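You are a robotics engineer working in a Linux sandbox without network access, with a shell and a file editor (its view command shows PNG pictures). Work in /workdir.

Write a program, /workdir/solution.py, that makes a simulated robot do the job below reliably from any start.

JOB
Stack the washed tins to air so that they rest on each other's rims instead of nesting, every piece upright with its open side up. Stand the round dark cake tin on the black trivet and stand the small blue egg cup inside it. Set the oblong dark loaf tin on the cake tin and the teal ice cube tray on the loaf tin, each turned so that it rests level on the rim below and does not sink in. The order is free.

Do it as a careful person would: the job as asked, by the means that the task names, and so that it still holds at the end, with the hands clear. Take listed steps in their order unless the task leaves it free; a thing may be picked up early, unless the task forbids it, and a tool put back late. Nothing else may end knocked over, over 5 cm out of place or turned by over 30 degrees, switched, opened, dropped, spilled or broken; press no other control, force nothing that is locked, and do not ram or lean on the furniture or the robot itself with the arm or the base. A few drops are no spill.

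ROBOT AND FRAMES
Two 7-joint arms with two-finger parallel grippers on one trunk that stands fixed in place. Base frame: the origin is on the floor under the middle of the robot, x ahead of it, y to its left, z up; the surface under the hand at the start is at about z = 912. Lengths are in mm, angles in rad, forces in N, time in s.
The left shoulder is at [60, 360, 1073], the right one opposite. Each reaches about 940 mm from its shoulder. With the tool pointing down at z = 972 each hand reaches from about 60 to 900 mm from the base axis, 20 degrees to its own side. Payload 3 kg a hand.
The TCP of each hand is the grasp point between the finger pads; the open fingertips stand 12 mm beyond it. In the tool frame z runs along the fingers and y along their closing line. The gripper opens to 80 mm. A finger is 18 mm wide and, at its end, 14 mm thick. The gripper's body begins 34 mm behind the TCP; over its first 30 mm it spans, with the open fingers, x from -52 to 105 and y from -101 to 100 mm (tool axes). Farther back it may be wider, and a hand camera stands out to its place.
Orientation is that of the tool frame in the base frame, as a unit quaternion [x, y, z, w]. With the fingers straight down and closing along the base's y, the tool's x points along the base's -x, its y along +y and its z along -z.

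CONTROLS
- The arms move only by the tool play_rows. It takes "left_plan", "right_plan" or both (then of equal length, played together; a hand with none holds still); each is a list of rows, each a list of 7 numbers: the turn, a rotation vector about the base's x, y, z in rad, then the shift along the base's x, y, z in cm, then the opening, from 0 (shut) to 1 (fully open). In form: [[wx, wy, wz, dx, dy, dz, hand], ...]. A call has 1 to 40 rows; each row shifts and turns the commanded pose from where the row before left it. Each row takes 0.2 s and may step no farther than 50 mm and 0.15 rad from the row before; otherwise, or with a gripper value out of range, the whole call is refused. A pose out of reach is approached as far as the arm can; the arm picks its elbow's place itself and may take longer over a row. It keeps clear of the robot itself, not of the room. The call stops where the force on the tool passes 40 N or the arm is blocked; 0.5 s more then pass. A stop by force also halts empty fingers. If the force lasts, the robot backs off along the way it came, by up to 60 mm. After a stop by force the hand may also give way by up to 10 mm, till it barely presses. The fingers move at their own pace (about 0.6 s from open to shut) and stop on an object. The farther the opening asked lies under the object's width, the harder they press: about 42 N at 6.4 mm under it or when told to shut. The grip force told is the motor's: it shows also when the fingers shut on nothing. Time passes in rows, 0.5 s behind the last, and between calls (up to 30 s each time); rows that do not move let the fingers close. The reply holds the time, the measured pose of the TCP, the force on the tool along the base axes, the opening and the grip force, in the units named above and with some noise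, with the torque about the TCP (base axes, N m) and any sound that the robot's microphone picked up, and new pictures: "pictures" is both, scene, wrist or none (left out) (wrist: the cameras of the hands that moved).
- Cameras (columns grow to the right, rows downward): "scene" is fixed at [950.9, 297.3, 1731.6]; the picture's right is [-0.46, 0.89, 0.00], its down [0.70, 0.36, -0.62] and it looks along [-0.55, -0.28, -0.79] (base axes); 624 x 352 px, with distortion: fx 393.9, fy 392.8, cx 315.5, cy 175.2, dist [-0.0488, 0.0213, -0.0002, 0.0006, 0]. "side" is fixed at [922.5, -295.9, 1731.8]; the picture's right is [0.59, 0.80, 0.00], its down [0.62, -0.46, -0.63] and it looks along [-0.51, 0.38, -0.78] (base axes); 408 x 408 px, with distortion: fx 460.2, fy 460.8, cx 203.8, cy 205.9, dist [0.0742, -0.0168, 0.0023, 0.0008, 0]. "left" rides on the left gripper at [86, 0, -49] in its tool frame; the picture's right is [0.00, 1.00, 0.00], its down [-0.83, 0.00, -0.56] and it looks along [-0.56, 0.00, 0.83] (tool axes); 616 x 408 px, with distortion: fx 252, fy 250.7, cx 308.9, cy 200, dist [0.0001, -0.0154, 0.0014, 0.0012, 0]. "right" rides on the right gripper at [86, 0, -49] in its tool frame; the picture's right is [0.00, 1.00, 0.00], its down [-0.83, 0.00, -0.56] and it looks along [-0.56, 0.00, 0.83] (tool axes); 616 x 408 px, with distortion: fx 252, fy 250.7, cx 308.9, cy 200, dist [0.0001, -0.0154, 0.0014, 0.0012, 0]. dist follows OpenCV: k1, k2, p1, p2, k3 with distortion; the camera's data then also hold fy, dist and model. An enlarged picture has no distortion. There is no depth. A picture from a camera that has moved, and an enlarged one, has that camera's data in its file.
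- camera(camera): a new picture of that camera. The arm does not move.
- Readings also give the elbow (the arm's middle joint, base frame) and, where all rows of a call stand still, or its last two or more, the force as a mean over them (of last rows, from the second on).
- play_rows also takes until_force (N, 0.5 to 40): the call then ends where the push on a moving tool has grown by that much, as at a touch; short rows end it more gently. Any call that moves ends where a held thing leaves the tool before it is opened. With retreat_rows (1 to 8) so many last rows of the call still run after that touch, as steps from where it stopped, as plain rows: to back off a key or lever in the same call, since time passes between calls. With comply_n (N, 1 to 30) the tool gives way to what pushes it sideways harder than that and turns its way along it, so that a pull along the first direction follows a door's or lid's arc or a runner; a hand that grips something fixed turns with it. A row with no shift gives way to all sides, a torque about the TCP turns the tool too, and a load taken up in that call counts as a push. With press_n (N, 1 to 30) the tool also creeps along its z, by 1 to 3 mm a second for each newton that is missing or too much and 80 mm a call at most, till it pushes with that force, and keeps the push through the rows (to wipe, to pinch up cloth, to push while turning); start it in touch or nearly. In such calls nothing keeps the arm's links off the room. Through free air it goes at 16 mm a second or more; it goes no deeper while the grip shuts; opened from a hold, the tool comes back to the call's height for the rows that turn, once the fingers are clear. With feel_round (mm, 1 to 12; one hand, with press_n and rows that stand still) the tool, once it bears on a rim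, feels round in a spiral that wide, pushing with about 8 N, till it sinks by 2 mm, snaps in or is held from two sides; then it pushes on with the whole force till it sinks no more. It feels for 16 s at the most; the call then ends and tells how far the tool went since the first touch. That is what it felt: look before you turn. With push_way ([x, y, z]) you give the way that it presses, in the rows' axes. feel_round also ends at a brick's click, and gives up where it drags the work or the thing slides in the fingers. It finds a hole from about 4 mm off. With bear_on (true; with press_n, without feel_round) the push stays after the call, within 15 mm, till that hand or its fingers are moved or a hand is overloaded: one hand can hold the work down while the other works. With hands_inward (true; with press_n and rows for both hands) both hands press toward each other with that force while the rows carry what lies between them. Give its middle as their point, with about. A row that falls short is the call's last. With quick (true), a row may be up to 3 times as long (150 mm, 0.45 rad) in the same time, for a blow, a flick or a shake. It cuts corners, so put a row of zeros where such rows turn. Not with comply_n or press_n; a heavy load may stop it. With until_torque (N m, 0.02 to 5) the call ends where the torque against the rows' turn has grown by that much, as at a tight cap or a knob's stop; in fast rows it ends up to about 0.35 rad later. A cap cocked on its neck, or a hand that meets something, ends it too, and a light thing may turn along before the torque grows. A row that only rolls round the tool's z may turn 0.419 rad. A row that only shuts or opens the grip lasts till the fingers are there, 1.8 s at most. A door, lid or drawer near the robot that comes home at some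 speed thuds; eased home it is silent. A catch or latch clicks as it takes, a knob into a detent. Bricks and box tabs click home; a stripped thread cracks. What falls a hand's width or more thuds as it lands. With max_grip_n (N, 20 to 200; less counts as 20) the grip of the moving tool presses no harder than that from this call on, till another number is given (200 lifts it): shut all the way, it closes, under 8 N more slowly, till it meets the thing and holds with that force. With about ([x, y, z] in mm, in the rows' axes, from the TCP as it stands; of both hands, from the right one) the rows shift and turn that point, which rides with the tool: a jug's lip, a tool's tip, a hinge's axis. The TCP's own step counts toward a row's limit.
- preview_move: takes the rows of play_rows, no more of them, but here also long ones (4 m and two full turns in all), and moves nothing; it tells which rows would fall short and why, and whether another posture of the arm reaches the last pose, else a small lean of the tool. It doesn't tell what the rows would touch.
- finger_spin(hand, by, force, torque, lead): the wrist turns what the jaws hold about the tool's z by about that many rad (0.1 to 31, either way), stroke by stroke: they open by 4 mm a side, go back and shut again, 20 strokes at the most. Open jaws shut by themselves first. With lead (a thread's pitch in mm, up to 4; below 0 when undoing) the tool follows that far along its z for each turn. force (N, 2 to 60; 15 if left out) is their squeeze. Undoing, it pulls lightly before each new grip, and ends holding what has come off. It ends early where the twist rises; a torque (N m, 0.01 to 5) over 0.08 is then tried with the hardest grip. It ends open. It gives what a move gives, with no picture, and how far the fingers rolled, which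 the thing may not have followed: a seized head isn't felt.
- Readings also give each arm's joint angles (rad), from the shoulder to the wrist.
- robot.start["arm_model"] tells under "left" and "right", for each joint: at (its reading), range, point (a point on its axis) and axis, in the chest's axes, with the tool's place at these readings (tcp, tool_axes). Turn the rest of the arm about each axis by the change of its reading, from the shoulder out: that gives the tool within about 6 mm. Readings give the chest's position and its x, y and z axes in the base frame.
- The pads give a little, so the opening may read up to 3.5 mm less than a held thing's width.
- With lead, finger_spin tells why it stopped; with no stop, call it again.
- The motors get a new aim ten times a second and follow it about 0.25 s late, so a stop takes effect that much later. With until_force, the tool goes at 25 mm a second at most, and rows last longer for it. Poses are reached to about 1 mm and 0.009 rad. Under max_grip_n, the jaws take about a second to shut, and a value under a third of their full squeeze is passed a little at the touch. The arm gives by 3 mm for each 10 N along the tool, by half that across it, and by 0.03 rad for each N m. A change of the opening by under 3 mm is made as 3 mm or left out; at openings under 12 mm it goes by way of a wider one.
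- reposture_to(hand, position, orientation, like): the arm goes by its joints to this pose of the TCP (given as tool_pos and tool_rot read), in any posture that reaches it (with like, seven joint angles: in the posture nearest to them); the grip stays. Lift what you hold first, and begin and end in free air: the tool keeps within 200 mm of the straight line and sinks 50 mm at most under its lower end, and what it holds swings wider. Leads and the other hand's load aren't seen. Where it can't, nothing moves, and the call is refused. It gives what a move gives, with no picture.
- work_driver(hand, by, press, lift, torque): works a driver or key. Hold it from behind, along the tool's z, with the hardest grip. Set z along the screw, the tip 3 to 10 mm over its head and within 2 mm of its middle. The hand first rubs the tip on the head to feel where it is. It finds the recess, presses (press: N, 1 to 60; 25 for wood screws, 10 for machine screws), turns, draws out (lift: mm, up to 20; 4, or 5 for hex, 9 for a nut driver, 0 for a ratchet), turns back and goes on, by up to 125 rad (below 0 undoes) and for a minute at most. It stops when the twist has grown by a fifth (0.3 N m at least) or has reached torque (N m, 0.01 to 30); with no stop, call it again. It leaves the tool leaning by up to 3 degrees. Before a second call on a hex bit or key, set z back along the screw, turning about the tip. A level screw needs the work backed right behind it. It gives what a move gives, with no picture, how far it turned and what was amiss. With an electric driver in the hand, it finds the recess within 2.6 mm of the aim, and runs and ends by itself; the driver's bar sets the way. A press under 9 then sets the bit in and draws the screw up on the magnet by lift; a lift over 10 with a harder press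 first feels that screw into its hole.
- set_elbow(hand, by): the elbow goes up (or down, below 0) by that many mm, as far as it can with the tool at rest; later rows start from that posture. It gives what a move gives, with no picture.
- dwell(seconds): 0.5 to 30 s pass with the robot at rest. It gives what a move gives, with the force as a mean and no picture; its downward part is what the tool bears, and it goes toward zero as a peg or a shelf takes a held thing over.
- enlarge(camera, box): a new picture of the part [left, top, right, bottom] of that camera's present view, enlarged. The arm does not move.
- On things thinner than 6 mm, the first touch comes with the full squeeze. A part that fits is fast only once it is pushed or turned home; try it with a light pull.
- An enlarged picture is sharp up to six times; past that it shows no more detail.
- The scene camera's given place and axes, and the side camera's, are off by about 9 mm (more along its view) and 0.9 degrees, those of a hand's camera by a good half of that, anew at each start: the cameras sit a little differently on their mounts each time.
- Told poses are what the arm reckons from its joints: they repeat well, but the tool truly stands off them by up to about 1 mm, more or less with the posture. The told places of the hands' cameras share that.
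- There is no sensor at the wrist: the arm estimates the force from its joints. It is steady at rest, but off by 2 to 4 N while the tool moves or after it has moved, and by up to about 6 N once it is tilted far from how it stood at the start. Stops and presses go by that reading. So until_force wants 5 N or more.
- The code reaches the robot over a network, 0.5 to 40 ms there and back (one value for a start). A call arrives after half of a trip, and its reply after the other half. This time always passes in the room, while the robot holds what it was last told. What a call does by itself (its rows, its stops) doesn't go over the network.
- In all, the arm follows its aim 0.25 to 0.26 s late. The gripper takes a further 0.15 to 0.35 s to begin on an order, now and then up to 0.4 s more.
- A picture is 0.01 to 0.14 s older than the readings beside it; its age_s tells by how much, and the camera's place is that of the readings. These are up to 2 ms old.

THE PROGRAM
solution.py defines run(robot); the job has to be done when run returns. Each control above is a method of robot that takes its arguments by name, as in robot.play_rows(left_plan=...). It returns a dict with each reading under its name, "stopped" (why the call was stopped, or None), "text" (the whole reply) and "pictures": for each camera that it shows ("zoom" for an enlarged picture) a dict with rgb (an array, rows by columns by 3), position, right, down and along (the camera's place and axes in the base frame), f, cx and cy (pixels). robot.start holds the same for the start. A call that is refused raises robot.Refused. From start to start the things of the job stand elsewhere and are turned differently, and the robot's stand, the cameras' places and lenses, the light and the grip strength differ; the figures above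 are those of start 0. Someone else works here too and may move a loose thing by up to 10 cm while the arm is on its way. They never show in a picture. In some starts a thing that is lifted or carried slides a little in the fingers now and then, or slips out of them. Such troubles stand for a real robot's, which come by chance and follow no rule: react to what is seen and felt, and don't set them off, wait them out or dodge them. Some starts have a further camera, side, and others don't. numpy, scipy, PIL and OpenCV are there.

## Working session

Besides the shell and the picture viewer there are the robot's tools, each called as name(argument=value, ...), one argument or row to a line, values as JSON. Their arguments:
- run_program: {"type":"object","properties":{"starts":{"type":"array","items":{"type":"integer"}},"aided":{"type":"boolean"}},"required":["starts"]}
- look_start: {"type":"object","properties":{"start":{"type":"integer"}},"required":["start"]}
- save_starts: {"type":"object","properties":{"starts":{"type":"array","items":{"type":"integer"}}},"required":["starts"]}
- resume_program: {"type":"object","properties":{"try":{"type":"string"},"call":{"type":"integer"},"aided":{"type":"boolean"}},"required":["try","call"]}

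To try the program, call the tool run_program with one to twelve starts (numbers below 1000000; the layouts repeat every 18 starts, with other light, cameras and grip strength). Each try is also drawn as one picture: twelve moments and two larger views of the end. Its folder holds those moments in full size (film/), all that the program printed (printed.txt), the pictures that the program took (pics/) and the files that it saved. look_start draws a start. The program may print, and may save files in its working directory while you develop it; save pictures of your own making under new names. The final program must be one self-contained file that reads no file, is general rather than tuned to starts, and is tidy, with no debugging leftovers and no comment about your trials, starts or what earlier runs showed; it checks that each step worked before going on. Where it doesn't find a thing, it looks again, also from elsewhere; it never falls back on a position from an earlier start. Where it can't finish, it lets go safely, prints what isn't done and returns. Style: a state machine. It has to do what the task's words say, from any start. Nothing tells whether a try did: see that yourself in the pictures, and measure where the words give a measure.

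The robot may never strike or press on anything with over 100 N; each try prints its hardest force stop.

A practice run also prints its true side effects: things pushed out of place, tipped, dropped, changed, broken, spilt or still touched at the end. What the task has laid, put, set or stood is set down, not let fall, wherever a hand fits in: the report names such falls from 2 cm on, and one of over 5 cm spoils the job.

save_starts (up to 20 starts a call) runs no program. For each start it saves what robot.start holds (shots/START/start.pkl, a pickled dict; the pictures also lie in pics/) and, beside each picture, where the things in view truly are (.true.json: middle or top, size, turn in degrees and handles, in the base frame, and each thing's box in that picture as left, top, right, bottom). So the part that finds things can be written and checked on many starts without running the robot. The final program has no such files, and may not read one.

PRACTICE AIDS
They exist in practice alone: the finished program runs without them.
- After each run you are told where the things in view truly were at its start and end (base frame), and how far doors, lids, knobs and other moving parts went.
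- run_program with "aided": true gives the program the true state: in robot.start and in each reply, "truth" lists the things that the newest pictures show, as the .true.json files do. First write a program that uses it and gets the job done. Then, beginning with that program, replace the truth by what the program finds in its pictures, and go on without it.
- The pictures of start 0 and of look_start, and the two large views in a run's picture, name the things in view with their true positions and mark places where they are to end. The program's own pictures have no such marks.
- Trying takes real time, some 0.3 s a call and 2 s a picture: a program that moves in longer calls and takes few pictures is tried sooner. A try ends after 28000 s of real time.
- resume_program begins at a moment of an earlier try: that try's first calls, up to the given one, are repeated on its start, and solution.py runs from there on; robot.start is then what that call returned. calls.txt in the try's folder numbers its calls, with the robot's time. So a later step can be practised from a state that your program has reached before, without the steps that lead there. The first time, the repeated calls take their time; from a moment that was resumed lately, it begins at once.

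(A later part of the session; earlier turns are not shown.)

```bash
cd /workdir && ls -la . src runs && cat src/a_geom.py
```

```text
.:
total 3260
drwxr-xr-x  8 agent agent    4096 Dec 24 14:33 .
drwxr-xr-x 22 root  root     4096 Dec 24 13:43 ..
-rw-r--r--  1 agent agent    3675 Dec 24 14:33 cal.pkl
-rw-r--r--  1 agent agent    1225 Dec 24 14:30 dev.py
-rw-r--r--  1 agent agent     701 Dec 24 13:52 dump.py
-rw-r--r--  1 agent agent    2698 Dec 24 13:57 meas.py
-rw-r--r--  1 agent agent     780 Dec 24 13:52 mont.py
drwxr-xr-x  2 agent agent    4096 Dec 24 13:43 pics
drwxr-xr-x 14 agent agent    4096 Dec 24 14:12 runs
drwxr-xr-x 20 agent agent    4096 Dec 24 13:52 shots
-rw-r--r--  1 agent agent   22194 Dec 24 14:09 solution.py
drwxr-xr-x  2 agent agent    4096 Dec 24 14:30 src
drwxr-xr-x  3 agent agent    4096 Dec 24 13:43 start0
-rw-r--r--  1 agent agent    1767 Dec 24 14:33 t3.py
-rw-r--r--  1 agent agent     706 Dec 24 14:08 tplan.py
-rw-r--r--  1 agent agent 3239891 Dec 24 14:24 truecal.pkl
-rw-r--r--  1 agent agent    3113 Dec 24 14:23 truecal.py
-rw-r--r--  1 agent agent    1020 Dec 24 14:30 tsurvey.py
drwxr-xr-x  2 agent agent    4096 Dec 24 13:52 v

runs:
total 56
drwxr-xr-x 14 agent agent 4096 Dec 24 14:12 .
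drwxr-xr-x  8 agent agent 4096 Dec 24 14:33 ..
drwxr-xr-x  4 agent agent 4096 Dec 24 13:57 002_start0
drwxr-xr-x  4 agent agent 4096 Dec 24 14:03 003_start0
drwxr-xr-x  4 agent agent 4096 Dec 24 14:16 004_start1
drwxr-xr-x  4 agent agent 4096 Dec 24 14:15 004_start10
drwxr-xr-x  4 agent agent 4096 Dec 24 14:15 004_start14
drwxr-xr-x  4 agent agent 4096 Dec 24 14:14 004_start2
drwxr-xr-x  4 agent agent 4096 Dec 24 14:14 004_start3
drwxr-xr-x  4 agent agent 4096 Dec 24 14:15 004_start4
drwxr-xr-x  4 agent agent 4096 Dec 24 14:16 004_start5
drwxr-xr-x  4 agent agent 4096 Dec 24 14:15 004_start6
drwxr-xr-x  4 agent agent 4096 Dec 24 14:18 004_start8
drwxr-xr-x  4 agent agent 4096 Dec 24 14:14 004_start9

src:
total 72
drwxr-xr-x 2 agent agent  4096 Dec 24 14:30 .
drwxr-xr-x 8 agent agent  4096 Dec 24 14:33 ..
-rw-r--r-- 1 agent agent  7572 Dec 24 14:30 a_geom.py
-rw-r--r-- 1 agent agent 18525 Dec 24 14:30 b_vision.py
-rw-r--r-- 1 agent agent  7996 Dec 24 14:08 c_plan.py
-rw-r--r-- 1 agent agent  2294 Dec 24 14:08 d_arms.py
-rw-r--r-- 1 agent agent  1758 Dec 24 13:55 e1.py
-rw-r--r-- 1 agent agent  4088 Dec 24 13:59 e2.py
-rw-r--r-- 1 agent agent  4241 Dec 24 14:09 e3.py
-rw-r--r-- 1 agent agent  3051 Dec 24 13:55 explib.py
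-rw-r--r-- 1 agent agent   143 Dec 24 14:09 quiet.py
"""Stack washed tins to air: cake tin on the trivet, egg cup inside, loaf tin and ice cube tray crosswise on top.

Poses are 4 x 4 matrices in the base frame (mm). A thing's frame has its origin in the middle of its foot,
x along its length and z up.
"""
import math
from collections import namedtuple

import cv2
import numpy as np
from scipy import fft
from scipy.spatial.transform import Rotation

TRIVET, CAKE, CUP, LOAF, TRAY = "trivet", "cake tin", "egg cup", "loaf tin", "ice cube tray"
THINGS = (TRIVET, CAKE, CUP, LOAF, TRAY)
HEIGHT = {TRIVET: 18.0, CAKE: 75.0, CUP: 62.0, LOAF: 70.0, TRAY: 32.0}
SPAN = {TRIVET: 92.0, CAKE: 113.0, CUP: 41.0, LOAF: 144.0, TRAY: 145.0}
TIN_FLOOR = 4.0
TRAY_PITCH = 35.8
TABLE = 912.0
HANDS = ("left", "right")
SIDE = {"left": 1.0, "right": -1.0}
OTHER = {"left": "right", "right": "left"}
UP = np.array([0.0, 0.0, 1.0])


# ---------------------------------------------------------------- poses

def frame(position=(0, 0, 0), rotation=None):
    pose = np.eye(4)
    pose[:3, 3] = position
    if rotation is not None:
        pose[:3, :3] = rotation
    return pose


def turn(x=0.0, y=0.0, z=0.0):
    return cv2.Rodrigues(np.array([x, y, z], float))[0]


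def turn_vector(rotation):
    return Rotation.from_matrix(rotation).as_rotvec()


def upright(position, yaw=0.0):
    return frame(position, turn(z=yaw))


def pointing_down(yaw=0.0, pitch=0.0, roll=0.0):
    """Tool axes. At yaw 0 the camera is on the robot's side; a positive pitch lowers the camera's side."""
    return turn(z=yaw) @ np.diag([-1.0, 1.0, -1.0]) @ turn(y=-pitch) @ turn(x=roll)


def shifted(pose, shift):
    return frame(pose[:3, 3] + shift, pose[:3, :3])


def inverse(pose):
    return frame(-pose[:3, :3].T @ pose[:3, 3], pose[:3, :3].T)


def apply(pose, points):
    return np.asarray(points, float) @ pose[:3, :3].T + pose[:3, 3]


def wrap(angle, period=2 * math.pi):
    return (angle + period / 2) % period - period / 2


def yaw_of(pose):
    return math.atan2(pose[1, 0], pose[0, 0])


def tilt_of(pose):
    return math.acos(np.clip(pose[2, 2], -1, 1))


def apart(a, b):
    """Level distance between two poses."""
    return float(np.linalg.norm(a[:2, 3] - b[:2, 3]))


# ---------------------------------------------------------------- shapes

def circle(radius, z, step):
    """Points of a level circle and its outward normals."""
    angles = np.linspace(0, 2 * math.pi, max(12, int(2 * math.pi * radius / step)), endpoint=False)
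    normals = np.c_[np.cos(angles), np.sin(angles), 0 * angles]
    return normals * radius + z * UP, normals


def segment(start, end, normal, step):
    start, end = np.array(start, float), np.array(end, float)
    count = max(1, round(np.linalg.norm(end - start) / step))
    along = (np.arange(count)[:, None] + 0.5) / count
    return start + along * (end - start), np.tile(np.array(normal, float), (count, 1))


def oblong(half_x, half_y, corner, z, step, middle=(0, 0)):
    """Points of the straight sides of a level rounded rectangle and their outward normals."""
    a, b = half_x - corner, half_y - corner
    sides = [segment((-a, s * half_y, z), (a, s * half_y, z), (0, s, 0), step) for s in (-1, 1)]
    sides += [segment((s * half_x, -b, z), (s * half_x, b, z), (s, 0, 0), step) for s in (-1, 1)]
    return np.vstack([p for p, _ in sides]) + (*middle, 0), np.vstack([n for _, n in sides])


SKIN = {name: np.vstack([points for points, _ in rings]) for name, rings in {
    CAKE: [circle(102, 0, 20), circle(60, 0, 30), circle(102, 37, 20), circle(106, 74, 20)],
    CUP: [circle(21, 0, 10), circle(23, 32, 10), circle(25, 62, 10)],
    LOAF: [oblong(105, 47, 0, 0, 15), oblong(60, 20, 0, 0, 30), oblong(111, 52, 0, 35, 15),
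           oblong(125, 65, 0, 68, 15)],
    TRAY: [oblong(123, 42, 0, 0, 15), oblong(80, 15, 0, 0, 30), oblong(135, 53, 0, 31, 15)],
}.items()}


def distance_to(name, pose, points):
    """Rough distance from points to the body of a thing; below zero inside it."""
    x, y, z = apply(inverse(pose), points).T
    top = HEIGHT[name]
    if name in (LOAF, TRAY):
        rise = np.clip(z / top, 0, 1)
        half_x, half_y = (105 + 13 * rise, 47 + 10 * rise) if name == LOAF else (123 + 12 * rise, 42 + 11 * rise)
        dx, dy = np.abs(x) - half_x, np.abs(y) - half_y
        out = np.hypot(np.maximum(dx, 0), np.maximum(dy, 0)) + np.minimum(np.maximum(dx, dy), 0)
    else:
        out = np.hypot(x, y) - {TRIVET: 90.0, CAKE: 99.0, CUP: 25.0}[name]

    def slab(side, low, high):
        over = np.maximum(z - high, low - z)
        return np.hypot(np.maximum(side, 0), np.maximum(over, 0)) + np.minimum(np.maximum(side, over), 0)

    if name not in (CAKE, LOAF):
        return slab(out, 0, top)
    lip = 6.0 if name == CAKE else 8.0
    return np.minimum.reduce([slab(np.abs(out + 1.5) - 1.5, 0, top), slab(out, 0, TIN_FLOOR),
                              slab(np.abs(out - lip / 2) - lip / 2, top - 4, top)])


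def grid(xs, ys, zs):
    return np.stack(np.meshgrid(xs, ys, zs), -1).reshape(-1, 3).astype(float)


PALM = np.vstack([grid(np.linspace(-33, 33, 4), np.linspace(-101, 101, 13), (-34, -64, -94)),
                  grid((-52, 52, 70, 88, 105), np.linspace(-45, 45, 5), (-34, -64)),
                  circle(62, -130, 25)[0], circle(85, -165, 25)[0]])


def fingers(opening):
    """Points on the outside of both fingers in the tool frame."""
    outline = np.array([(0, 12), (14, 12), (14, 1), (14, -9), (21, -18), (28, -28)], float)
    return np.array([(x, s * (opening / 2 + y), z) for y, z in outline for x in (-9, 9) for s in (-1, 1)])


# ---------------------------------------------------------------- reach

MAX_STRETCH = 703.0


def shoulder(hand):
    return np.array([60.0, 360.0 * SIDE[hand], 1073.0])


def stretch(hand, tool):
    """Distance from the shoulder to the wrist for this tool pose."""
    way = tool[:3, 3] - 207.0 * tool[:3, 2] - shoulder(hand)
    along = way @ tool[:3, 2]
    return math.hypot(np.linalg.norm(way - along * tool[:3, 2]) - 88.0, along)


def bearing(hand, tool):
    way = tool[:3, 3] - 207.0 * tool[:3, 2] - shoulder(hand)
    return math.atan2(way[1], way[0])


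def twist(hand, tool):
    """How far the last joint is turned from the middle of its range."""
    yaw = math.atan2(-tool[1, 0] - tool[0, 1], tool[1, 1] - tool[0, 0])
    return wrap(yaw - bearing(hand, tool) + SIDE[hand] * math.pi / 4)


def strain(hand, tool):
    """Cost of a tool pose for the arm; infinite out of reach."""
    length, angle = stretch(hand, tool), abs(twist(hand, tool))
    if length > MAX_STRETCH or length < 250 or angle > 2.6:
        return math.inf
    return (max(0.0, length - 660) / 30) ** 2 + (max(0.0, angle - 1.5) / 0.8) ** 2


def glide(hand, start, end, about=(0, 0, 0), step=40.0, swing=0.13):
    """Tool poses from start (left out) to end. The tool point `about` goes straight,
    and the tool turns the way round that the last joint allows."""
    yaw = twist(hand, end) + bearing(hand, end) - twist(hand, start) - bearing(hand, start)
    rest = turn_vector(start[:3, :3].T @ turn(z=-yaw) @ end[:3, :3])
    first, last = apply(start, about), apply(end, about)
    angle = abs(yaw) + np.linalg.norm(rest)
    length = np.linalg.norm(last - first) + angle * np.linalg.norm(about)
    count = max(1, math.ceil(max(length / step, angle / swing)))
    poses = []
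    for part in np.arange(1, count + 1) / count:
        rotation = turn(z=part * yaw) @ start[:3, :3] @ turn(*part * rest)
        poses.append(frame(first + part * (last - first) - rotation @ about, rotation))
    return poses
```

```bash
cd /workdir && cat src/b_vision.py
```

```text
# ---------------------------------------------------------------- how the things look

Edges = namedtuple("Edges", "points normals signs facing")


def edge(curve, sign, facing=(-1.0, 1.0)):
    """A curve as pictures show it. sign is +1 where they brighten outward; facing bounds the cosine
    between its outward normal and the way to the camera."""
    points, normals = curve
    return Edges(points, normals, np.full(len(points), float(sign)), np.tile(facing, (len(points), 1)))


def joined(*edges):
    return Edges(*map(np.concatenate, zip(*edges)))


def trivet_bars():
    for middle in np.arange(-3, 4) * 20.0:
        half = math.sqrt(80 ** 2 - (abs(middle) + 4) ** 2) - 6
        for side in (-1, 1):
            y = middle + side * 4.0
            yield edge(segment((-half, y, 17), (half, y, 17), (0, side, 0), 16), -1)


EDGES = {
    TRIVET: joined(edge(circle(89.5, 16.3, 10), -0.7), edge(circle(80.6, 17.2, 10), 1), *trivet_bars()),
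    CAKE: joined(edge(circle(105.0, 73.5, 6), -0.5), edge(circle(96.8, 72.0, 6), 0.8, (-1, 0.05)),
                 edge(circle(100.4, 74.8, 6), 0.8, (0.05, 1))),
    CUP: joined(edge(circle(24.0, 61.7, 4), -1)),
    LOAF: joined(edge(oblong(125.2, 65.2, 12, 68.5, 7), -0.7), edge(oblong(116.6, 56.7, 6, 69.3, 7), 0.9)),
    TRAY: joined(edge(oblong(135.3, 52.8, 10, 31.4, 10), -1),
                 *[edge(oblong(14.0, 18.8, 3, 31.6, 13, (row * TRAY_PITCH, side * 22.5)), 1)
                   for row in range(-3, 4) for side in (-1, 1)]),
}
EDGE_CONTRAST = 0.022


def ramp(value, low, high):
    return np.clip((value - low) / (high - low), 0, 1)


def disc(radius):
    return cv2.getStructuringElement(cv2.MORPH_ELLIPSE, (2 * radius + 1, 2 * radius + 1))


class View:
    """One picture of a hand's camera. `mounts` holds the cameras' corrections and is shared by all views."""

    def __init__(self, hand, picture, mounts, tools, openings):
        self.hand, self.mounts = hand, mounts
        self.told = frame(picture["position"], np.c_[picture["right"], picture["down"], picture["along"]])
        self.focal = np.array([picture["f"], picture.get("fy", picture["f"])])
        self.middle = np.array([picture["cx"], picture["cy"]])
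        self.dist = np.array(picture.get("dist", np.zeros(5)), float)
        rgb = np.asarray(picture["rgb"], np.float32)
        self.light = cv2.GaussianBlur(np.log(rgb.mean(2) + 12), (0, 0), 0.7)
        red, green, blue = cv2.split(np.log(cv2.GaussianBlur(rgb, (0, 0), 1.0) + 12))
        plain = (np.abs(green - red) < 0.16) & (np.abs(blue - green) < 0.16)
        greener, bluer = (part - (np.median(part[plain]) if plain.any() else 0) for part in (green - red, blue - green))
        self.teal = np.float32(ramp(greener, 0.15, 0.3) * ramp(greener - 2 * bluer, 0.0, 0.15))
        self.blue = np.float32(ramp(bluer, 0.1, 0.22) * ramp(greener, -0.05, 0.02))
        self.free = self.unhidden(tools, openings)

    @property
    def pose(self):
        return self.told @ self.mounts.get(self.hand, np.eye(4))

    def project(self, points, pose=None):
        """Pixels of base-frame points; far outside the picture for points that the lens cannot take in."""
        x, y, z = np.moveaxis(apply(inverse(self.pose if pose is None else pose), points), -1, 0)
        ahead = z > 0.45 * np.hypot(x, y) + 5
        z = np.where(ahead, z, np.inf)
        x, y = x / z, y / z
        k1, k2, p1, p2, k3 = self.dist
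        r2 = x * x + y * y
        radial = 1 + r2 * (k1 + r2 * (k2 + r2 * k3))
        u = x * radial + 2 * p1 * x * y + p2 * (r2 + 2 * x * x)
        v = y * radial + 2 * p2 * x * y + p1 * (r2 + 2 * y * y)
        return np.where(ahead[..., None], np.stack([u, v], -1) * self.focal + self.middle, -1e3)

    def unhidden(self, tools, openings):
        """1 where the picture is not covered by the robot's hands."""
        solids = []
        for side in (-1, 1):
            for across, along in (((0, 14), (12, -9)), ((8, 20), (-8, -18)), ((12, 30), (-17, -36))):
                corners = grid((-10, 10), side * (openings[self.hand] / 2 + np.array(across)), along)
                solids.append(apply(tools[self.hand], corners))
        other = OTHER[self.hand]
        solids += [apply(tools[other], part) for part in (PALM[PALM[:, 2] > -100], fingers(openings[other]),
                                                           grid((-55, 55), (-55, 55), (-90, -170, -260)))]
        free = np.ones(self.light.shape, np.float32)
        for solid in solids:
            pixels = self.project(solid)
            pixels = pixels[pixels[:, 0] > -999]
            if len(pixels) > 2:
                cv2.fillConvexPoly(free, cv2.convexHull(np.int32(pixels)), 0.0)
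        free = cv2.erode(free, disc(9 if self.hand in self.mounts else 18))
        free[:3], free[-3:], free[:, :3], free[:, -3:] = 0, 0, 0, 0
        return free

    @staticmethod
    def sample(image, pixels, border=cv2.BORDER_CONSTANT):
        flat = np.asarray(pixels, np.float32).reshape(-1, 2)
        padded = np.vstack([flat, np.zeros((1024 - len(flat) % 1024, 2), np.float32)]).reshape(-1, 1024, 2)
        values = cv2.remap(image, padded, None, cv2.INTER_LINEAR, borderMode=border)
        return values.ravel()[:len(flat)].reshape(np.shape(pixels)[:-1])

    def ways_from(self, points):
        way = self.pose[:3, 3] - points
        return way / np.linalg.norm(way, axis=-1, keepdims=True)

    def sees(self, points, others):
        """Which points are in the picture, and not hidden by a hand or by the other things (name: pose)."""
        seen = self.sample(self.free, self.project(points)) > 0.99
        way = self.ways_from(points)
        for name, pose in others.items():
            offset = apply(pose, UP * HEIGHT[name] / 2) - points
            nearest = (offset * way).sum(1)
            spare = SPAN[name] ** 2 - (offset ** 2).sum(1) + nearest ** 2
            close = np.nonzero(seen & (spare > 0))[0]
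            if len(close):
                steps = np.maximum(nearest[close, None] + np.sqrt(spare[close, None]) * np.linspace(-1, 1, 56), 5.0)
                trail = points[close, None] + way[close, None] * steps[..., None]
                seen[close] = distance_to(name, pose, trail.reshape(-1, 3)).reshape(steps.shape).min(1) > 1.5
        return seen

    def seen_edges(self, name, pose, others):
        edges = EDGES[name]
        points = apply(pose, edges.points)
        way = self.ways_from(points)
        facing = (way * (edges.normals @ pose[:3, :3].T)).sum(1)
        seen = (facing >= edges.facing[:, 0]) & (facing < edges.facing[:, 1]) & (way @ pose[:3, 2] > 0.2)
        if seen.any():
            seen[seen] = self.sees(points[seen], others)
        return seen

    def match(self, name, pose, seen, width):
        """Looks across each seen edge point for the picture's edge, which may lie about `width` mm off."""
        points, normals, signs, _ = (part[seen] for part in EDGES[name])
        placed, outward = apply(pose, points), normals @ pose[:3, :3].T
        pixels = self.project(placed)
        along = self.project(placed + np.cross(pose[:3, 2], outward)) - pixels
        along /= np.linalg.norm(along, axis=1, keepdims=True) + 1e-9
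        across = along[:, ::-1] * (1, -1)
        across *= np.sign(((self.project(placed + outward) - pixels) * across).sum(1, keepdims=True) + 1e-9)
        scale = self.focal[0] / np.linalg.norm(placed - self.pose[:3, 3], axis=1)
        pace = np.clip(0.7 * scale, 1.0, 2.2)
        leeway = np.maximum(width * scale, 1.0)
        steps = np.arange(-1, 1.001, 1 / math.ceil(5 * (leeway / pace).max() + 4))
        offsets = steps * (len(steps) - 1) / 4 * pace[:, None]
        patch = (pixels[:, None, None] + across[:, None, None] * offsets[..., None, None]
                 + (along * pace[:, None])[:, None, None] * np.linspace(-3, 3, 5)[:, None])
        profile = self.sample(self.light, patch, cv2.BORDER_REPLICATE).mean(2)
        slope = profile[:, 2:] - profile[:, :-2]
        left, size, right = np.abs(slope[:, :-2]), np.abs(slope[:, 1:-1]), np.abs(slope[:, 2:])
        peak = (size > left) & (size >= right)
        place = offsets[:, 2:-2] + peak * pace[:, None] * 0.25 * (right - left) / np.maximum(
            2 * size - left - right, 1e-6)
        trust = peak * size ** 2 / (size ** 2 + EDGE_CONTRAST ** 2) * np.exp(-0.5 * (place / leeway[:, None]) ** 2)
        trust *= np.where(slope[:, 1:-1] * signs[:, None] < 0, 1 - np.abs(signs[:, None]), 1.0)
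        best = np.arange(len(points)), (trust * size ** 0.5).argmax(1)
        return Match(self, name, points, pixels + across * place[best][:, None], across, trust[best],
                     np.hypot(1.5, 1.8 * scale))


Match = namedtuple("Match", "view name points pixels across trust error")
Sighting = namedtuple("Sighting", "pose support share")


def misfit(match, pose, camera=None):
    """How far the edge points of a thing at `pose` lie from where they were seen, in units of their error."""
    pixels = match.view.project(apply(pose, match.points), camera)
    return ((pixels - match.pixels) * match.across).sum(1) / match.error


# ---------------------------------------------------------------- fitting poses to pictures

RESTING = np.array([30.0, 30.0, 0.7, 0.002, 0.002, 0.2])
LOOSE = np.array([15.0, 15.0, 8.0, 0.08, 0.08, 0.2])
MOUNT_ERROR = np.array([3.5, 3.5, 7.0, 0.007, 0.007, 0.007])
CELL = 2.5


def nudge(change):
    return frame(change[:3], turn(*change[3:]))


def top_of(name, pose):
    return upright(apply(pose, UP * HEIGHT[name]), yaw_of(pose))


def gradients(function, point):
    """The value of a function of six unknowns and its derivatives."""
    value = function(point)
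    return value, np.stack([(function(point + step) - value) / 0.01 for step in np.eye(6) * 0.01], 1)


def judge(name, pose, views, others):
    """How well the pictures bear a pose out (support, 0 to 1), and how many outlines' worth they show of it."""
    trust = [view.match(name, pose, seen, 1.6).trust for view in views
             if (seen := view.seen_edges(name, pose, others)).any()]
    if not trust:
        return Sighting(pose, 0.0, 0.0)
    trust = np.concatenate(trust)
    whole = (np.diff(EDGES[name].facing) / 2).sum()
    return Sighting(pose, float(trust.sum() / (len(trust) + 0.05 * whole)), len(trust) / whole)


def settle(name, pose, views, others, spread=RESTING, axes=None, widths=(3.5, 2.5, 1.8, 1.3, 1.3)):
    """Draws a pose onto the edges near it. `spread` is how far it may shift and turn along and about `axes`."""
    axes = top_of(name, pose) if axes is None else axes
    local = inverse(axes) @ pose
    seen = [(view, mask) for view in views if (mask := view.seen_edges(name, pose, others)).any()]
    state = np.zeros(6)

    def placed(unknowns):
        return axes @ nudge(unknowns * spread) @ local

    for width in widths:
        normal, pull = np.eye(6), -state
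        for view, mask in seen:
            match = view.match(name, placed(state), mask, width)
            value, slopes = gradients(lambda u: misfit(match, placed(u)), state)
            normal, pull = normal + (slopes.T * match.trust) @ slopes, pull - (slopes.T * match.trust) @ value
        state = state + np.linalg.solve(normal, pull)
    return judge(name, placed(state), views, others)


def roam(name, pose, views, others, spread, axes=None, count=1500):
    """Searches at random round a pose for the one whose outline the pictures show best, and settles it."""
    axes = top_of(name, pose) if axes is None else axes
    local = inverse(axes) @ pose
    edges, chance = EDGES[name], np.random.default_rng(0)
    probes = []
    for view in views:
        seen = np.nonzero(view.seen_edges(name, pose, others))[0]
        seen = chance.permutation(seen)[:90]
        if len(seen):
            probes.append((view, apply(local, edges.points[seen]), edges.normals[seen] @ local[:3, :3].T,
                           edges.signs[seen]))
    if not probes:
        return Sighting(pose, 0.0, 0.0)

    def scores(states, reach):
        changes = states * spread
        rotations = axes[:3, :3] @ Rotation.from_rotvec(changes[:, 3:]).as_matrix()
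        origins = apply(axes, changes[:, :3])[:, None]
        total = 0.0
        for view, points, normals, signs in probes:
            inner, outer = (view.project((points + side * reach * normals) @ rotations.transpose(0, 2, 1) + origins)
                            for side in (-1, 1))
            rise = view.sample(view.light, outer) - view.sample(view.light, inner)
            shown = view.sample(view.free, outer) * view.sample(view.free, inner)
            total = total + (np.tanh(rise / 0.12) * shown) @ signs
        return total / sum(np.abs(probe[3]).sum() for probe in probes) - 0.006 * (states ** 2).sum(1)

    states = np.vstack([np.zeros(6), chance.normal(size=(count, 6)) * chance.uniform(0.3, 1.2, (count, 1))])
    fine = np.minimum(np.array([4, 4, 4, 0.04, 0.04, 0.04]) / spread, 0.6)
    for reach, size in ((3.6, 1.5), (3.6, 1.0), (3.2, 0.8), (2.6, 0.5), (2.0, 0.35), (1.6, 0.2)):
        best = states[np.argsort(-scores(states, reach))[:count // 40]]
        states = np.vstack([best, np.repeat(best, 14, 0) + chance.normal(size=(len(best) * 14, 6)) * fine * size])
    found = axes @ nudge(states[scores(states, 1.6).argmax()] * spread) @ local
    return settle(name, found, views, others, spread, axes, (2.0, 1.5, 1.3))


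def stencils(name, shape):
    """(yaw, spectra) of the outline's gradient at each turn that looks different."""
    edges = EDGES[name]
    weights = edges.signs * np.diff(edges.facing)[:, 0]
    weights = weights / np.abs(weights).sum()
    for yaw in np.radians([0.0] if name in (CAKE, CUP) else np.arange(0, 180, 3.0)):
        cells = -np.rint(edges.points @ turn(z=yaw).T / CELL).astype(int)
        layers = np.zeros((2, *shape), np.float32)
        for layer, part in zip(layers, (edges.normals @ turn(z=yaw).T).T):
            np.add.at(layer, (cells[:, 0], cells[:, 1]), weights * part)
        yield yaw, fft.rfft2(layers)


def scan(name, views, foot, area, slack=0, count=3):
    """The likeliest upright poses with the foot at this height within area (x from, x to, y from, y to).
    Each view may be off by `slack` cells."""
    margin = math.ceil(SPAN[name] / CELL)
    shape = [fft.next_fast_len(int((high - low) / CELL) + 2 * margin + 1) for low, high in (area[:2], area[2:])]
    xs, ys = (low + CELL * (np.arange(size) - margin) for low, size in zip(area[::2], shape))
    plane = np.stack(np.meshgrid(xs, ys, [foot + HEIGHT[name] - 1], indexing="ij"), -1)[:, :, 0]
    fields, cover = [], np.full(shape, 0.6, np.float32)
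    for view in views:
        pixels = view.project(plane)
        weight = np.float32(view.sample(view.free, pixels) * ramp(view.ways_from(plane)[..., 2], 0.3, 0.55))
        if weight.sum() < 50:
            continue
        blur = np.clip(0.3 * CELL * view.focal[0] / (view.pose[2, 3] - plane[0, 0, 2]), 0.4, 3.0)
        light = view.sample(cv2.GaussianBlur(view.light, (0, 0), blur), pixels, cv2.BORDER_REPLICATE)
        slope = np.array(np.gradient(light))
        cover += cv2.blur(weight, (int(1.4 * margin),) * 2)
        if name in (TRAY, CUP):
            tint = view.sample(view.teal if name == TRAY else view.blue, pixels)
            weight = weight * cv2.dilate(tint, disc(2 if name == TRAY else 16))
        limit = 0.15 if name == CUP else 0.04
        fields.append(fft.rfft2(slope * weight / np.sqrt((slope ** 2).sum(0) + limit ** 2)))
    if not fields:
        return []
    if not slack:
        fields = [sum(fields)]
    best, yaws = np.zeros(shape, np.float32), np.zeros(shape)
    for yaw, stencil in stencils(name, shape):
        score = sum(cv2.dilate(fft.irfft2((field * stencil).sum(0), shape), disc(slack)) for field in fields) / cover
        score = cv2.blur(score, (2 * slack + 1,) * 2)
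        yaws[score > best] = yaw
        best = np.maximum(best, score)
    best[(xs < area[0]) | (xs > area[1])] = 0
    best[:, (ys < area[2]) | (ys > area[3])] = 0
    poses = []
    for _ in range(count):
        i, j = np.unravel_index(best.argmax(), shape)
        if best[i, j] > 0:
            poses.append(upright((xs[i], ys[j], foot), yaws[i, j]))
            DEBUG.append(float(best[i, j]))
        best[max(i - 4, 0):i + 5, max(j - 4, 0):j + 5] = 0
    return poses


DEBUG = []


def calibrate(views, poses, mounts):
    """Fits the cameras' mounts and the poses of the resting things together. Changes `poses` and `mounts`."""
    def without(name):
        return {other: pose for other, pose in poses.items() if other != name}

    alone = {}
    for view in views:
        for name, pose in poses.items():
            if view.seen_edges(name, pose, without(name)).mean() > 0.25:
                sighting = roam(name, pose, [view], without(name), np.array([6, 6, 5, 0.004, 0.004, 0.02]), count=400)
                if sighting.support > 0.45:
                    alone[view, name] = sighting.pose, view.seen_edges(name, sighting.pose, without(name))
    slots = {key: slice(6 * k, 6 * k + 6) for k, key in enumerate((*HANDS, *poses))}
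    state, first = np.zeros(6 * len(slots)), dict(poses)

    def placed(name, unknowns):
        axes = top_of(name, first[name])
        return axes @ nudge(unknowns * RESTING) @ inverse(axes) @ first[name]

    matches = [view.match(name, pose, seen, 1.5) for (view, name), (pose, seen) in alone.items()]
    for tolerance, width in ((8, 0), (2, 0), (1, 0), (0.6, 0), (1, 2.5), (1, 1.8), (1, 1.3), (1, 1.3)):
        if width:
            matches = [view.match(name, poses[name], seen, width) for (view, name), (_, seen) in alone.items()]
        normal, pull = np.eye(len(state)), -state
        for match in matches:
            hand, thing = slots[match.view.hand], slots[match.name]
            slopes = np.zeros((len(match.points), len(state)))
            value, slopes[:, thing] = gradients(lambda u: misfit(match, placed(match.name, u)), state[thing])
            _, slopes[:, hand] = gradients(
                lambda u: misfit(match, poses[match.name], match.view.told @ nudge(u * MOUNT_ERROR)), state[hand])
            weighted = slopes.T * match.trust / (1 + (value / tolerance) ** 2)
            normal, pull = normal + weighted @ slopes, pull - weighted @ value
        state = state + np.linalg.solve(normal, pull)
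        mounts.update({hand: nudge(state[slots[hand]] * MOUNT_ERROR) for hand in HANDS})
        poses.update({name: placed(name, state[slots[name]]) for name in first})
```

```bash
cd /workdir && cat src/c_plan.py src/d_arms.py src/quiet.py src/e3.py
```

```text
# ---------------------------------------------------------------- grasps and plans

Grasp = namedtuple("Grasp", "tool opening cost")
Plan = namedtuple("Plan", "hand grasp goal cost")

HOVER = 62.0
CLEARANCE = 16.0
GRIP_WIDTH = {CAKE: (1.2, 8.0), LOAF: (1.2, 8.0), TRAY: (2.0, 12.0), CUP: (38.0, 54.0)}
RELEASE = {CAKE: 30.0, LOAF: 32.0, TRAY: 24.0, CUP: 68.0}


def grasps_of(name):
    """Tool poses in the thing's frame. Tins are pinched deep on a wall, so that the lip lies over the pads."""
    found = []

    def add(position, rotation, opening, cost):
        found.append(Grasp(frame(position, rotation), opening, cost))

    for flip in (0.0, math.pi):
        if name == CAKE:
            for angle in np.radians(np.arange(0, 360, 15)):
                add(turn(z=angle) @ (0, 99.5, 53), pointing_down(angle + flip), 36.0, 0.0)
        elif name == LOAF:
            for angle, out, lean, cost in ((0, 53.0, 0.14, 0.0), (1, 112.5, 0.17, 3.0),
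                                           (2, 53.0, 0.14, 0.0), (3, 112.5, 0.17, 3.0)):
                wall = turn(z=angle * math.pi / 2)
                add(wall @ (0, out, 48), wall @ turn(x=-lean) @ pointing_down(flip), 38.0, cost)
        elif name == TRAY:
            for row in range(-2, 3):
                for pitch in (0.0, -0.15):
                    add((row * TRAY_PITCH, 0, 23), pointing_down(flip, pitch), 27.0, 1.2 * row ** 2 - 8 * pitch)
        else:
            for angle in np.radians(np.arange(0, 180, 15)):
                for pitch in (0.0, -0.17, -0.28):
                    add((0, 0, 49 - 10 * pitch), pointing_down(angle + flip, pitch), 80.0, -5 * pitch)
    return found


def backed_off(tool, distance):
    return shifted(tool, -distance * tool[:3, 2])


def crowding(gap, wanted=14.0, least=2.0):
    """Cost of passing a thing at this distance."""
    return math.inf if gap < least else 6.0 * (max(0.0, wanted - gap) / wanted) ** 2


class Room:
    """Where the things of the job are believed to be, and what else stands about."""

    def __init__(self):
        self.poses = {}
        self.clutter = lambda points: 0.0

    def gap(self, points, without=()):
        gaps = [distance_to(name, pose, points).min() for name, pose in self.poses.items() if name not in without]
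        return min(gaps, default=math.inf)

    def hand_cost(self, hand, tool, opening, name, pose):
        """Cost of having the hand at `tool` while it is about to take, or to let go of, the thing at `pose`."""
        cost = strain(hand, tool)
        if cost == math.inf:
            return cost
        palm = apply(tool, PALM)
        points = np.vstack([palm, apply(tool, fingers(opening))])
        gap = min(self.gap(points, without=(name,)), distance_to(name, pose, palm).min() + 4,
                  points[:, 2].min() - TABLE + 6)
        return cost + crowding(gap) + self.clutter(points)

    def carry_path(self, hand, name, tool, hold, goal, step=25.0):
        """Tool poses that lift the held thing, clear what is in the way and end over the goal; and their cost."""
        start = tool @ hold
        about = hold[:3, 3]
        body = np.vstack([apply(hold, SKIN[name]), PALM, fingers(10)])
        floor = self.poses[CAKE][2, 3] + HEIGHT[CAKE] if name == CUP and CAKE in self.poses else 0.0
        away = start[:3, 3] - goal[:3, 3]
        away[2] = 0
        away /= max(np.linalg.norm(away), 1e-6)
        best = (math.inf, [])
        for extra in (0.0, 25.0, 70.0):
            height = max(start[2, 3], goal[2, 3], floor) + CLEARANCE + extra
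            for dodge, angle in ((0, 0), (35, 0), (35, 0.9), (35, -0.9), (70, 0), (70, 2.0), (70, -2.0)):
                off = shifted(start, UP * CLEARANCE)
                high = shifted(start, dodge * turn(z=angle) @ away + UP * (height - start[2, 3]))
                over = shifted(goal, UP * (height - goal[2, 3]))
                path = [tool]
                for pose in (off, high, over):
                    path += glide(hand, path[-1], pose @ inverse(hold), about, step, 0.09)
                cost = 0.03 * extra + 0.01 * dodge + max(strain(hand, pose) for pose in path[1:])
                if cost >= best[0]:
                    continue
                points = np.vstack([apply(pose, body) for pose in path[1:]])
                at_rest = self.gap(apply(path[1], body), without=(name,))
                cost += crowding(self.gap(points, without=(name,)), least=min(2.0, at_rest - 1))
                cost += self.clutter(points)
                if cost < best[0]:
                    best = (cost, path[1:])
        return best[1], best[0]

    def plan(self, name, goals, shunned=()):
        """The best hand, grasp and goal for moving a thing to one of the (pose, cost) goals, or None."""
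        start, options = self.poses[name], []
        for hand in HANDS:
            for grasp in grasps_of(name):
                tool = start @ grasp.tool
                take = grasp.cost + self.hand_cost(hand, tool, grasp.opening, name, start)
                take += 0.5 * strain(hand, backed_off(tool, HOVER))
                take += sum(3.0 for h, t in shunned if h == hand and np.abs(t - tool)[:3, :3].max() < 0.4)
                if take == math.inf or tool[2, 2] > -0.6:
                    continue
                for goal, cost in goals:
                    there = goal @ grasp.tool
                    cost += take + strain(hand, there) + 0.5 * strain(hand, backed_off(there, HOVER))
                    cost += 0.3 * abs(twist(hand, there) - twist(hand, tool))
                    cost += 0.002 * abs(tool[1, 3] - shoulder(hand)[1])
                    if cost < math.inf:
                        options.append(Plan(hand, grasp, goal, cost))
        best = None
        for option in sorted(options, key=lambda o: o.cost)[:400]:
            if best and option.cost >= best.cost:
                break
            hand, grasp, goal, cost = option
            there = goal @ grasp.tool
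            cost += self.hand_cost(hand, there, RELEASE[name], name, goal) - strain(hand, there)
            if cost < (best.cost - 0.5 if best else math.inf):
                cost += self.carry_path(hand, name, start @ grasp.tool, inverse(grasp.tool), goal, 45.0)[1]
                if cost < (best.cost if best else math.inf):
                    best = Plan(hand, grasp, goal, cost)
        return best

    def goals(self, name):
        """Where the thing belongs, as (pose, cost) choices."""
        below = {CAKE: TRIVET, CUP: CAKE, LOAF: CAKE, TRAY: LOAF}[name]
        base = self.poses[below]
        seat = base[:3, 3] + UP * (TIN_FLOOR if name == CUP else HEIGHT[below])
        if name == TRAY:
            return [(upright(seat, yaw_of(base) + across + skew), 3.0 * abs(skew))
                    for across in (-math.pi / 2, math.pi / 2) for skew in (0.0, -0.25, 0.25)]
        yaws = yaw_of(self.poses[name]) + np.radians(np.arange(0, 360, 15))
        if name == CUP:
            shifts = [np.zeros(3)] + [size * turn(z=angle) @ (-1, 0, 0) for size in (20, 38) for angle in (-0.5, 0.5)]
            return [(upright(seat + shift, yaw), np.linalg.norm(shift) / 30) for shift in shifts for yaw in yaws[::2]]
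        if name == LOAF:
            return [(upright(seat, yaw), self.hindrance(upright(seat, yaw))) for yaw in yaws]
        return [(upright(seat, yaw), 0.0) for yaw in yaws]

    def hindrance(self, loaf):
        """How awkward a loaf tin at this pose makes it to lift the tray and to lay it across."""
        rib = frame((0, 0, HEIGHT[LOAF] + 23 + CLEARANCE))
        ends = [loaf @ rib @ frame((0, y, 0)) for y in (-TRAY_PITCH, TRAY_PITCH)]
        cost = min(strain(hand, frame(end[:3, 3], pointing_down())) for hand in HANDS for end in ends)
        if TRAY in self.poses:
            column = apply(self.poses[TRAY], SKIN[TRAY])
            column[:, 2] = loaf[2, 3] + HEIGHT[LOAF] - 2
            cost += min(crowding(distance_to(LOAF, loaf, column).min(), wanted=30.0), 4.0) / 2
        return min(cost, 5.0)


# ---------------------------------------------------------------- the arms

class Arms:
    """Moves the hands along lists of tool poses and keeps the newest readings."""

    def __init__(self, robot):
        self.robot = robot
        self.readings = dict(robot.start)
        self.opening = {hand: 80.0 for hand in HANDS}

    def note(self, reply):
        self.readings.update(reply)
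        return reply

    def tool(self, hand):
        rotation = Rotation.from_quat(self.readings[hand + "_tool_rot"]).as_matrix()
        return frame(self.readings[hand + "_tool_pos"], rotation)

    def width(self, hand):
        return float(self.readings[hand + "_gripper_width"])

    def rows(self, hand, path):
        rows, before = [], self.tool(hand)
        for pose in path:
            swing = turn_vector(pose[:3, :3] @ before[:3, :3].T)
            shift = (pose[:3, 3] - before[:3, 3]) / 10
            rows.append([*map(float, swing), *map(float, shift), self.opening[hand] / 80.0])
            before = pose
        return rows

    def follow(self, paths, **options):
        """Plays a path for one hand or both. Returns why it was stopped, or None."""
        plans = {hand: self.rows(hand, path) for hand, path in paths.items()}
        length = max(map(len, plans.values()))
        for hand, rows in plans.items():
            rows += [[0.0] * 6 + [self.opening[hand] / 80.0]] * (length - len(rows))
        for first in range(0, length, 40):
            part = {hand + "_plan": rows[first:first + 40] for hand, rows in plans.items()}
            stopped = self.note(self.robot.play_rows(pictures="none", **part, **options))["stopped"]
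            if stopped:
                return stopped
        return None

    def route(self, hand, *poses, step=40.0):
        path = [self.tool(hand)]
        for pose in poses:
            path += glide(hand, path[-1], pose, step=step)
        return path[1:]

    def go(self, hand, *poses, step=40.0, **options):
        return self.follow({hand: self.route(hand, *poses, step=step)}, **options)

    def grip(self, hand, opening):
        self.opening[hand] = opening
        self.follow({hand: [self.tool(hand)] * 2})

    def picture(self, camera):
        return self.note(self.robot.camera(camera=camera))["pictures"][camera]

import builtins
_out=[None]
def print(*a):
    if _out[0] is None: _out[0]=open('out.txt','w')
    builtins.print(*a,file=_out[0],flush=True)

import pickle
def run(robot):
    _out[0]=None
    A=Arms(robot); room=Room(); log=[]; TR={}
    def pic(c,tag):
        p=A.picture(c); tr={t['name']:t for t in A.readings.get('truth',[])}; TR.update(tr)
        log.append(dict(tag=tag,cam=c,pic=p,truth=tr,tools={h:A.tool(h) for h in HANDS},widths={h:A.width(h) for h in HANDS},clock=A.readings['clock']))
        for n in THINGS:
            if n in tr:
                t=tr[n]; new=upright([t['centre'][0],t['centre'][1],t['foot_top_z'][0]],math.radians(t['yaw']))
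                if n in (CAKE,CUP) and n in room.poses: new=upright(new[:3,3],yaw_of(room.poses[n]))
                if n in room.poses and n!=held[0] and apart(new,room.poses[n])>3: print('  !! MOVED',n,room.poses[n][:3,3],'->',new[:3,3],'at',tag,A.readings['clock'])
                room.poses[n]=new
    held=[None]
    def say(tag,h,n,st=None):
        t=TR[n]; c=np.array(t['centre'],float); r=A.readings
        print(' ',tag,h,'t',r['clock'],'tcp',r[h+'_tool_pos'],'w',A.width(h),'F',r[h+'_wrist_force'],'| true',t['centre'],t['yaw'],'tilt',t['tilt'],'inhand',np.round(apply(inverse(A.tool(h)),c),1), ('STOP '+st[:110]) if st else '', [l for l in r['text'].split('\n') if 'sound' in l or 'hear' in l])
    try:
        for k,(x,y,z,yaw,pitch) in enumerate([(470,220,1240,0,-0.3),(540,330,1200,-1.2,0),(600,200,1190,0.9,-0.25)]):
            st=A.follow({h:A.route(h,frame((x,y*SIDE[h],z),pointing_down(yaw*SIDE[h],pitch))) for h in HANDS})
            if st: print('survey',st)
            for h in HANDS: pic(h,'survey%d'%k)
            if k==1: pic('scene','survey%d'%k)
        park=lambda h: frame((420,450*SIDE[h],1230),pointing_down(-0.7*SIDE[h],0))
        for n in (CAKE,CUP,LOAF,TRAY):
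          for attempt in range(2):
            t0=time.process_time()
            P=room.plan(n,room.goals(n))
            if P is None: print('NO PLAN',n); return
            h=P.hand; o=OTHER[h]; g=P.grasp
            tool=room.poses[n]@g.tool
            print(n,h,'cost %.1f'%P.cost,'g',np.round(g.tool[:3,3]),'gc %.1f'%g.cost,'twist %.2f->%.2f'%(twist(h,tool),twist(h,P.goal@g.tool)),'stretch %d %d'%(stretch(h,tool),stretch(h,P.goal@g.tool)),'goal yaw %d'%math.degrees(yaw_of(P.goal)),'cpu %.1f'%(time.process_time()-t0))
            tv=room.poses[TRIVET][:3,3]
            watch=frame((tv[0]-200,tv[1]+400*SIDE[o],1230),pointing_down(-1.1*SIDE[o],0.1))
            A.go(o,watch)
            A.opening[h]=g.opening
            for k in range(3):
                tool=room.poses[n]@g.tool; hov=backed_off(tool,HOVER); cur=A.tool(h); top=max(1150,cur[2,3])
                if k==0: st=A.go(h,shifted(cur,UP*(top-cur[2,3])),shifted(hov,UP*(1150-hov[2,3])),hov)
                else: st=A.go(h,hov)
                before=room.poses[n]; pic(h,'hover '+n); say('hover',h,n,st)
                if apart(before,room.poses[n])<3: break
            st=A.go(h,tool,step=5,until_force=8); pic(h,'down '+n); 
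            if st: say('down',h,n,st)
            held[0]=n
            A.grip(h,0); pic(h,'grip '+n); say('grip',h,n)
            hold=inverse(g.tool)
            path,c=room.carry_path(h,n,A.tool(h),hold,P.goal)
            st=A.follow({h:path}); pic(h,'over '+n); pic(o,'over '+n); pic('scene','over '+n); say('over',h,n,st)
            if A.width(h)<GRIP_WIDTH[n][0] or st:
                print('  !! LOST',A.readings['text'][:300]); held[0]=None
                A.grip(h,g.opening); cur=A.tool(h); A.go(h,shifted(cur,UP*(1180-cur[2,3]))); pic(h,'lost '+n); pic(o,'lost '+n); say('lost',h,n)
                if TR[n]['tilt']>5: return
                continue
            there=P.goal@g.tool
            if n==CUP: A.go(h,shifted(there,UP*14),step=20)
            st=A.go(h,shifted(there,-UP*8),step=4,until_force=6); pic(h,'set '+n); say('set',h,n,st and st[:30])
            A.grip(h,RELEASE[n]); cur=A.tool(h); b=backed_off(cur,HOVER)
            st=A.go(h,b,step=20); pic(h,'left '+n); pic(o,'left '+n); say('left',h,n,st); held[0]=None
            break
        A.follow({h:A.route(h,shifted(A.tool(h),UP*20),frame((480,280*SIDE[h],1260),pointing_down(-0.8*SIDE[h],0))) for h in HANDS})
        for c in HANDS+('scene',): pic(c,'end')
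    finally:
        pickle.dump(log,open('log.pkl','wb'))
import time
```

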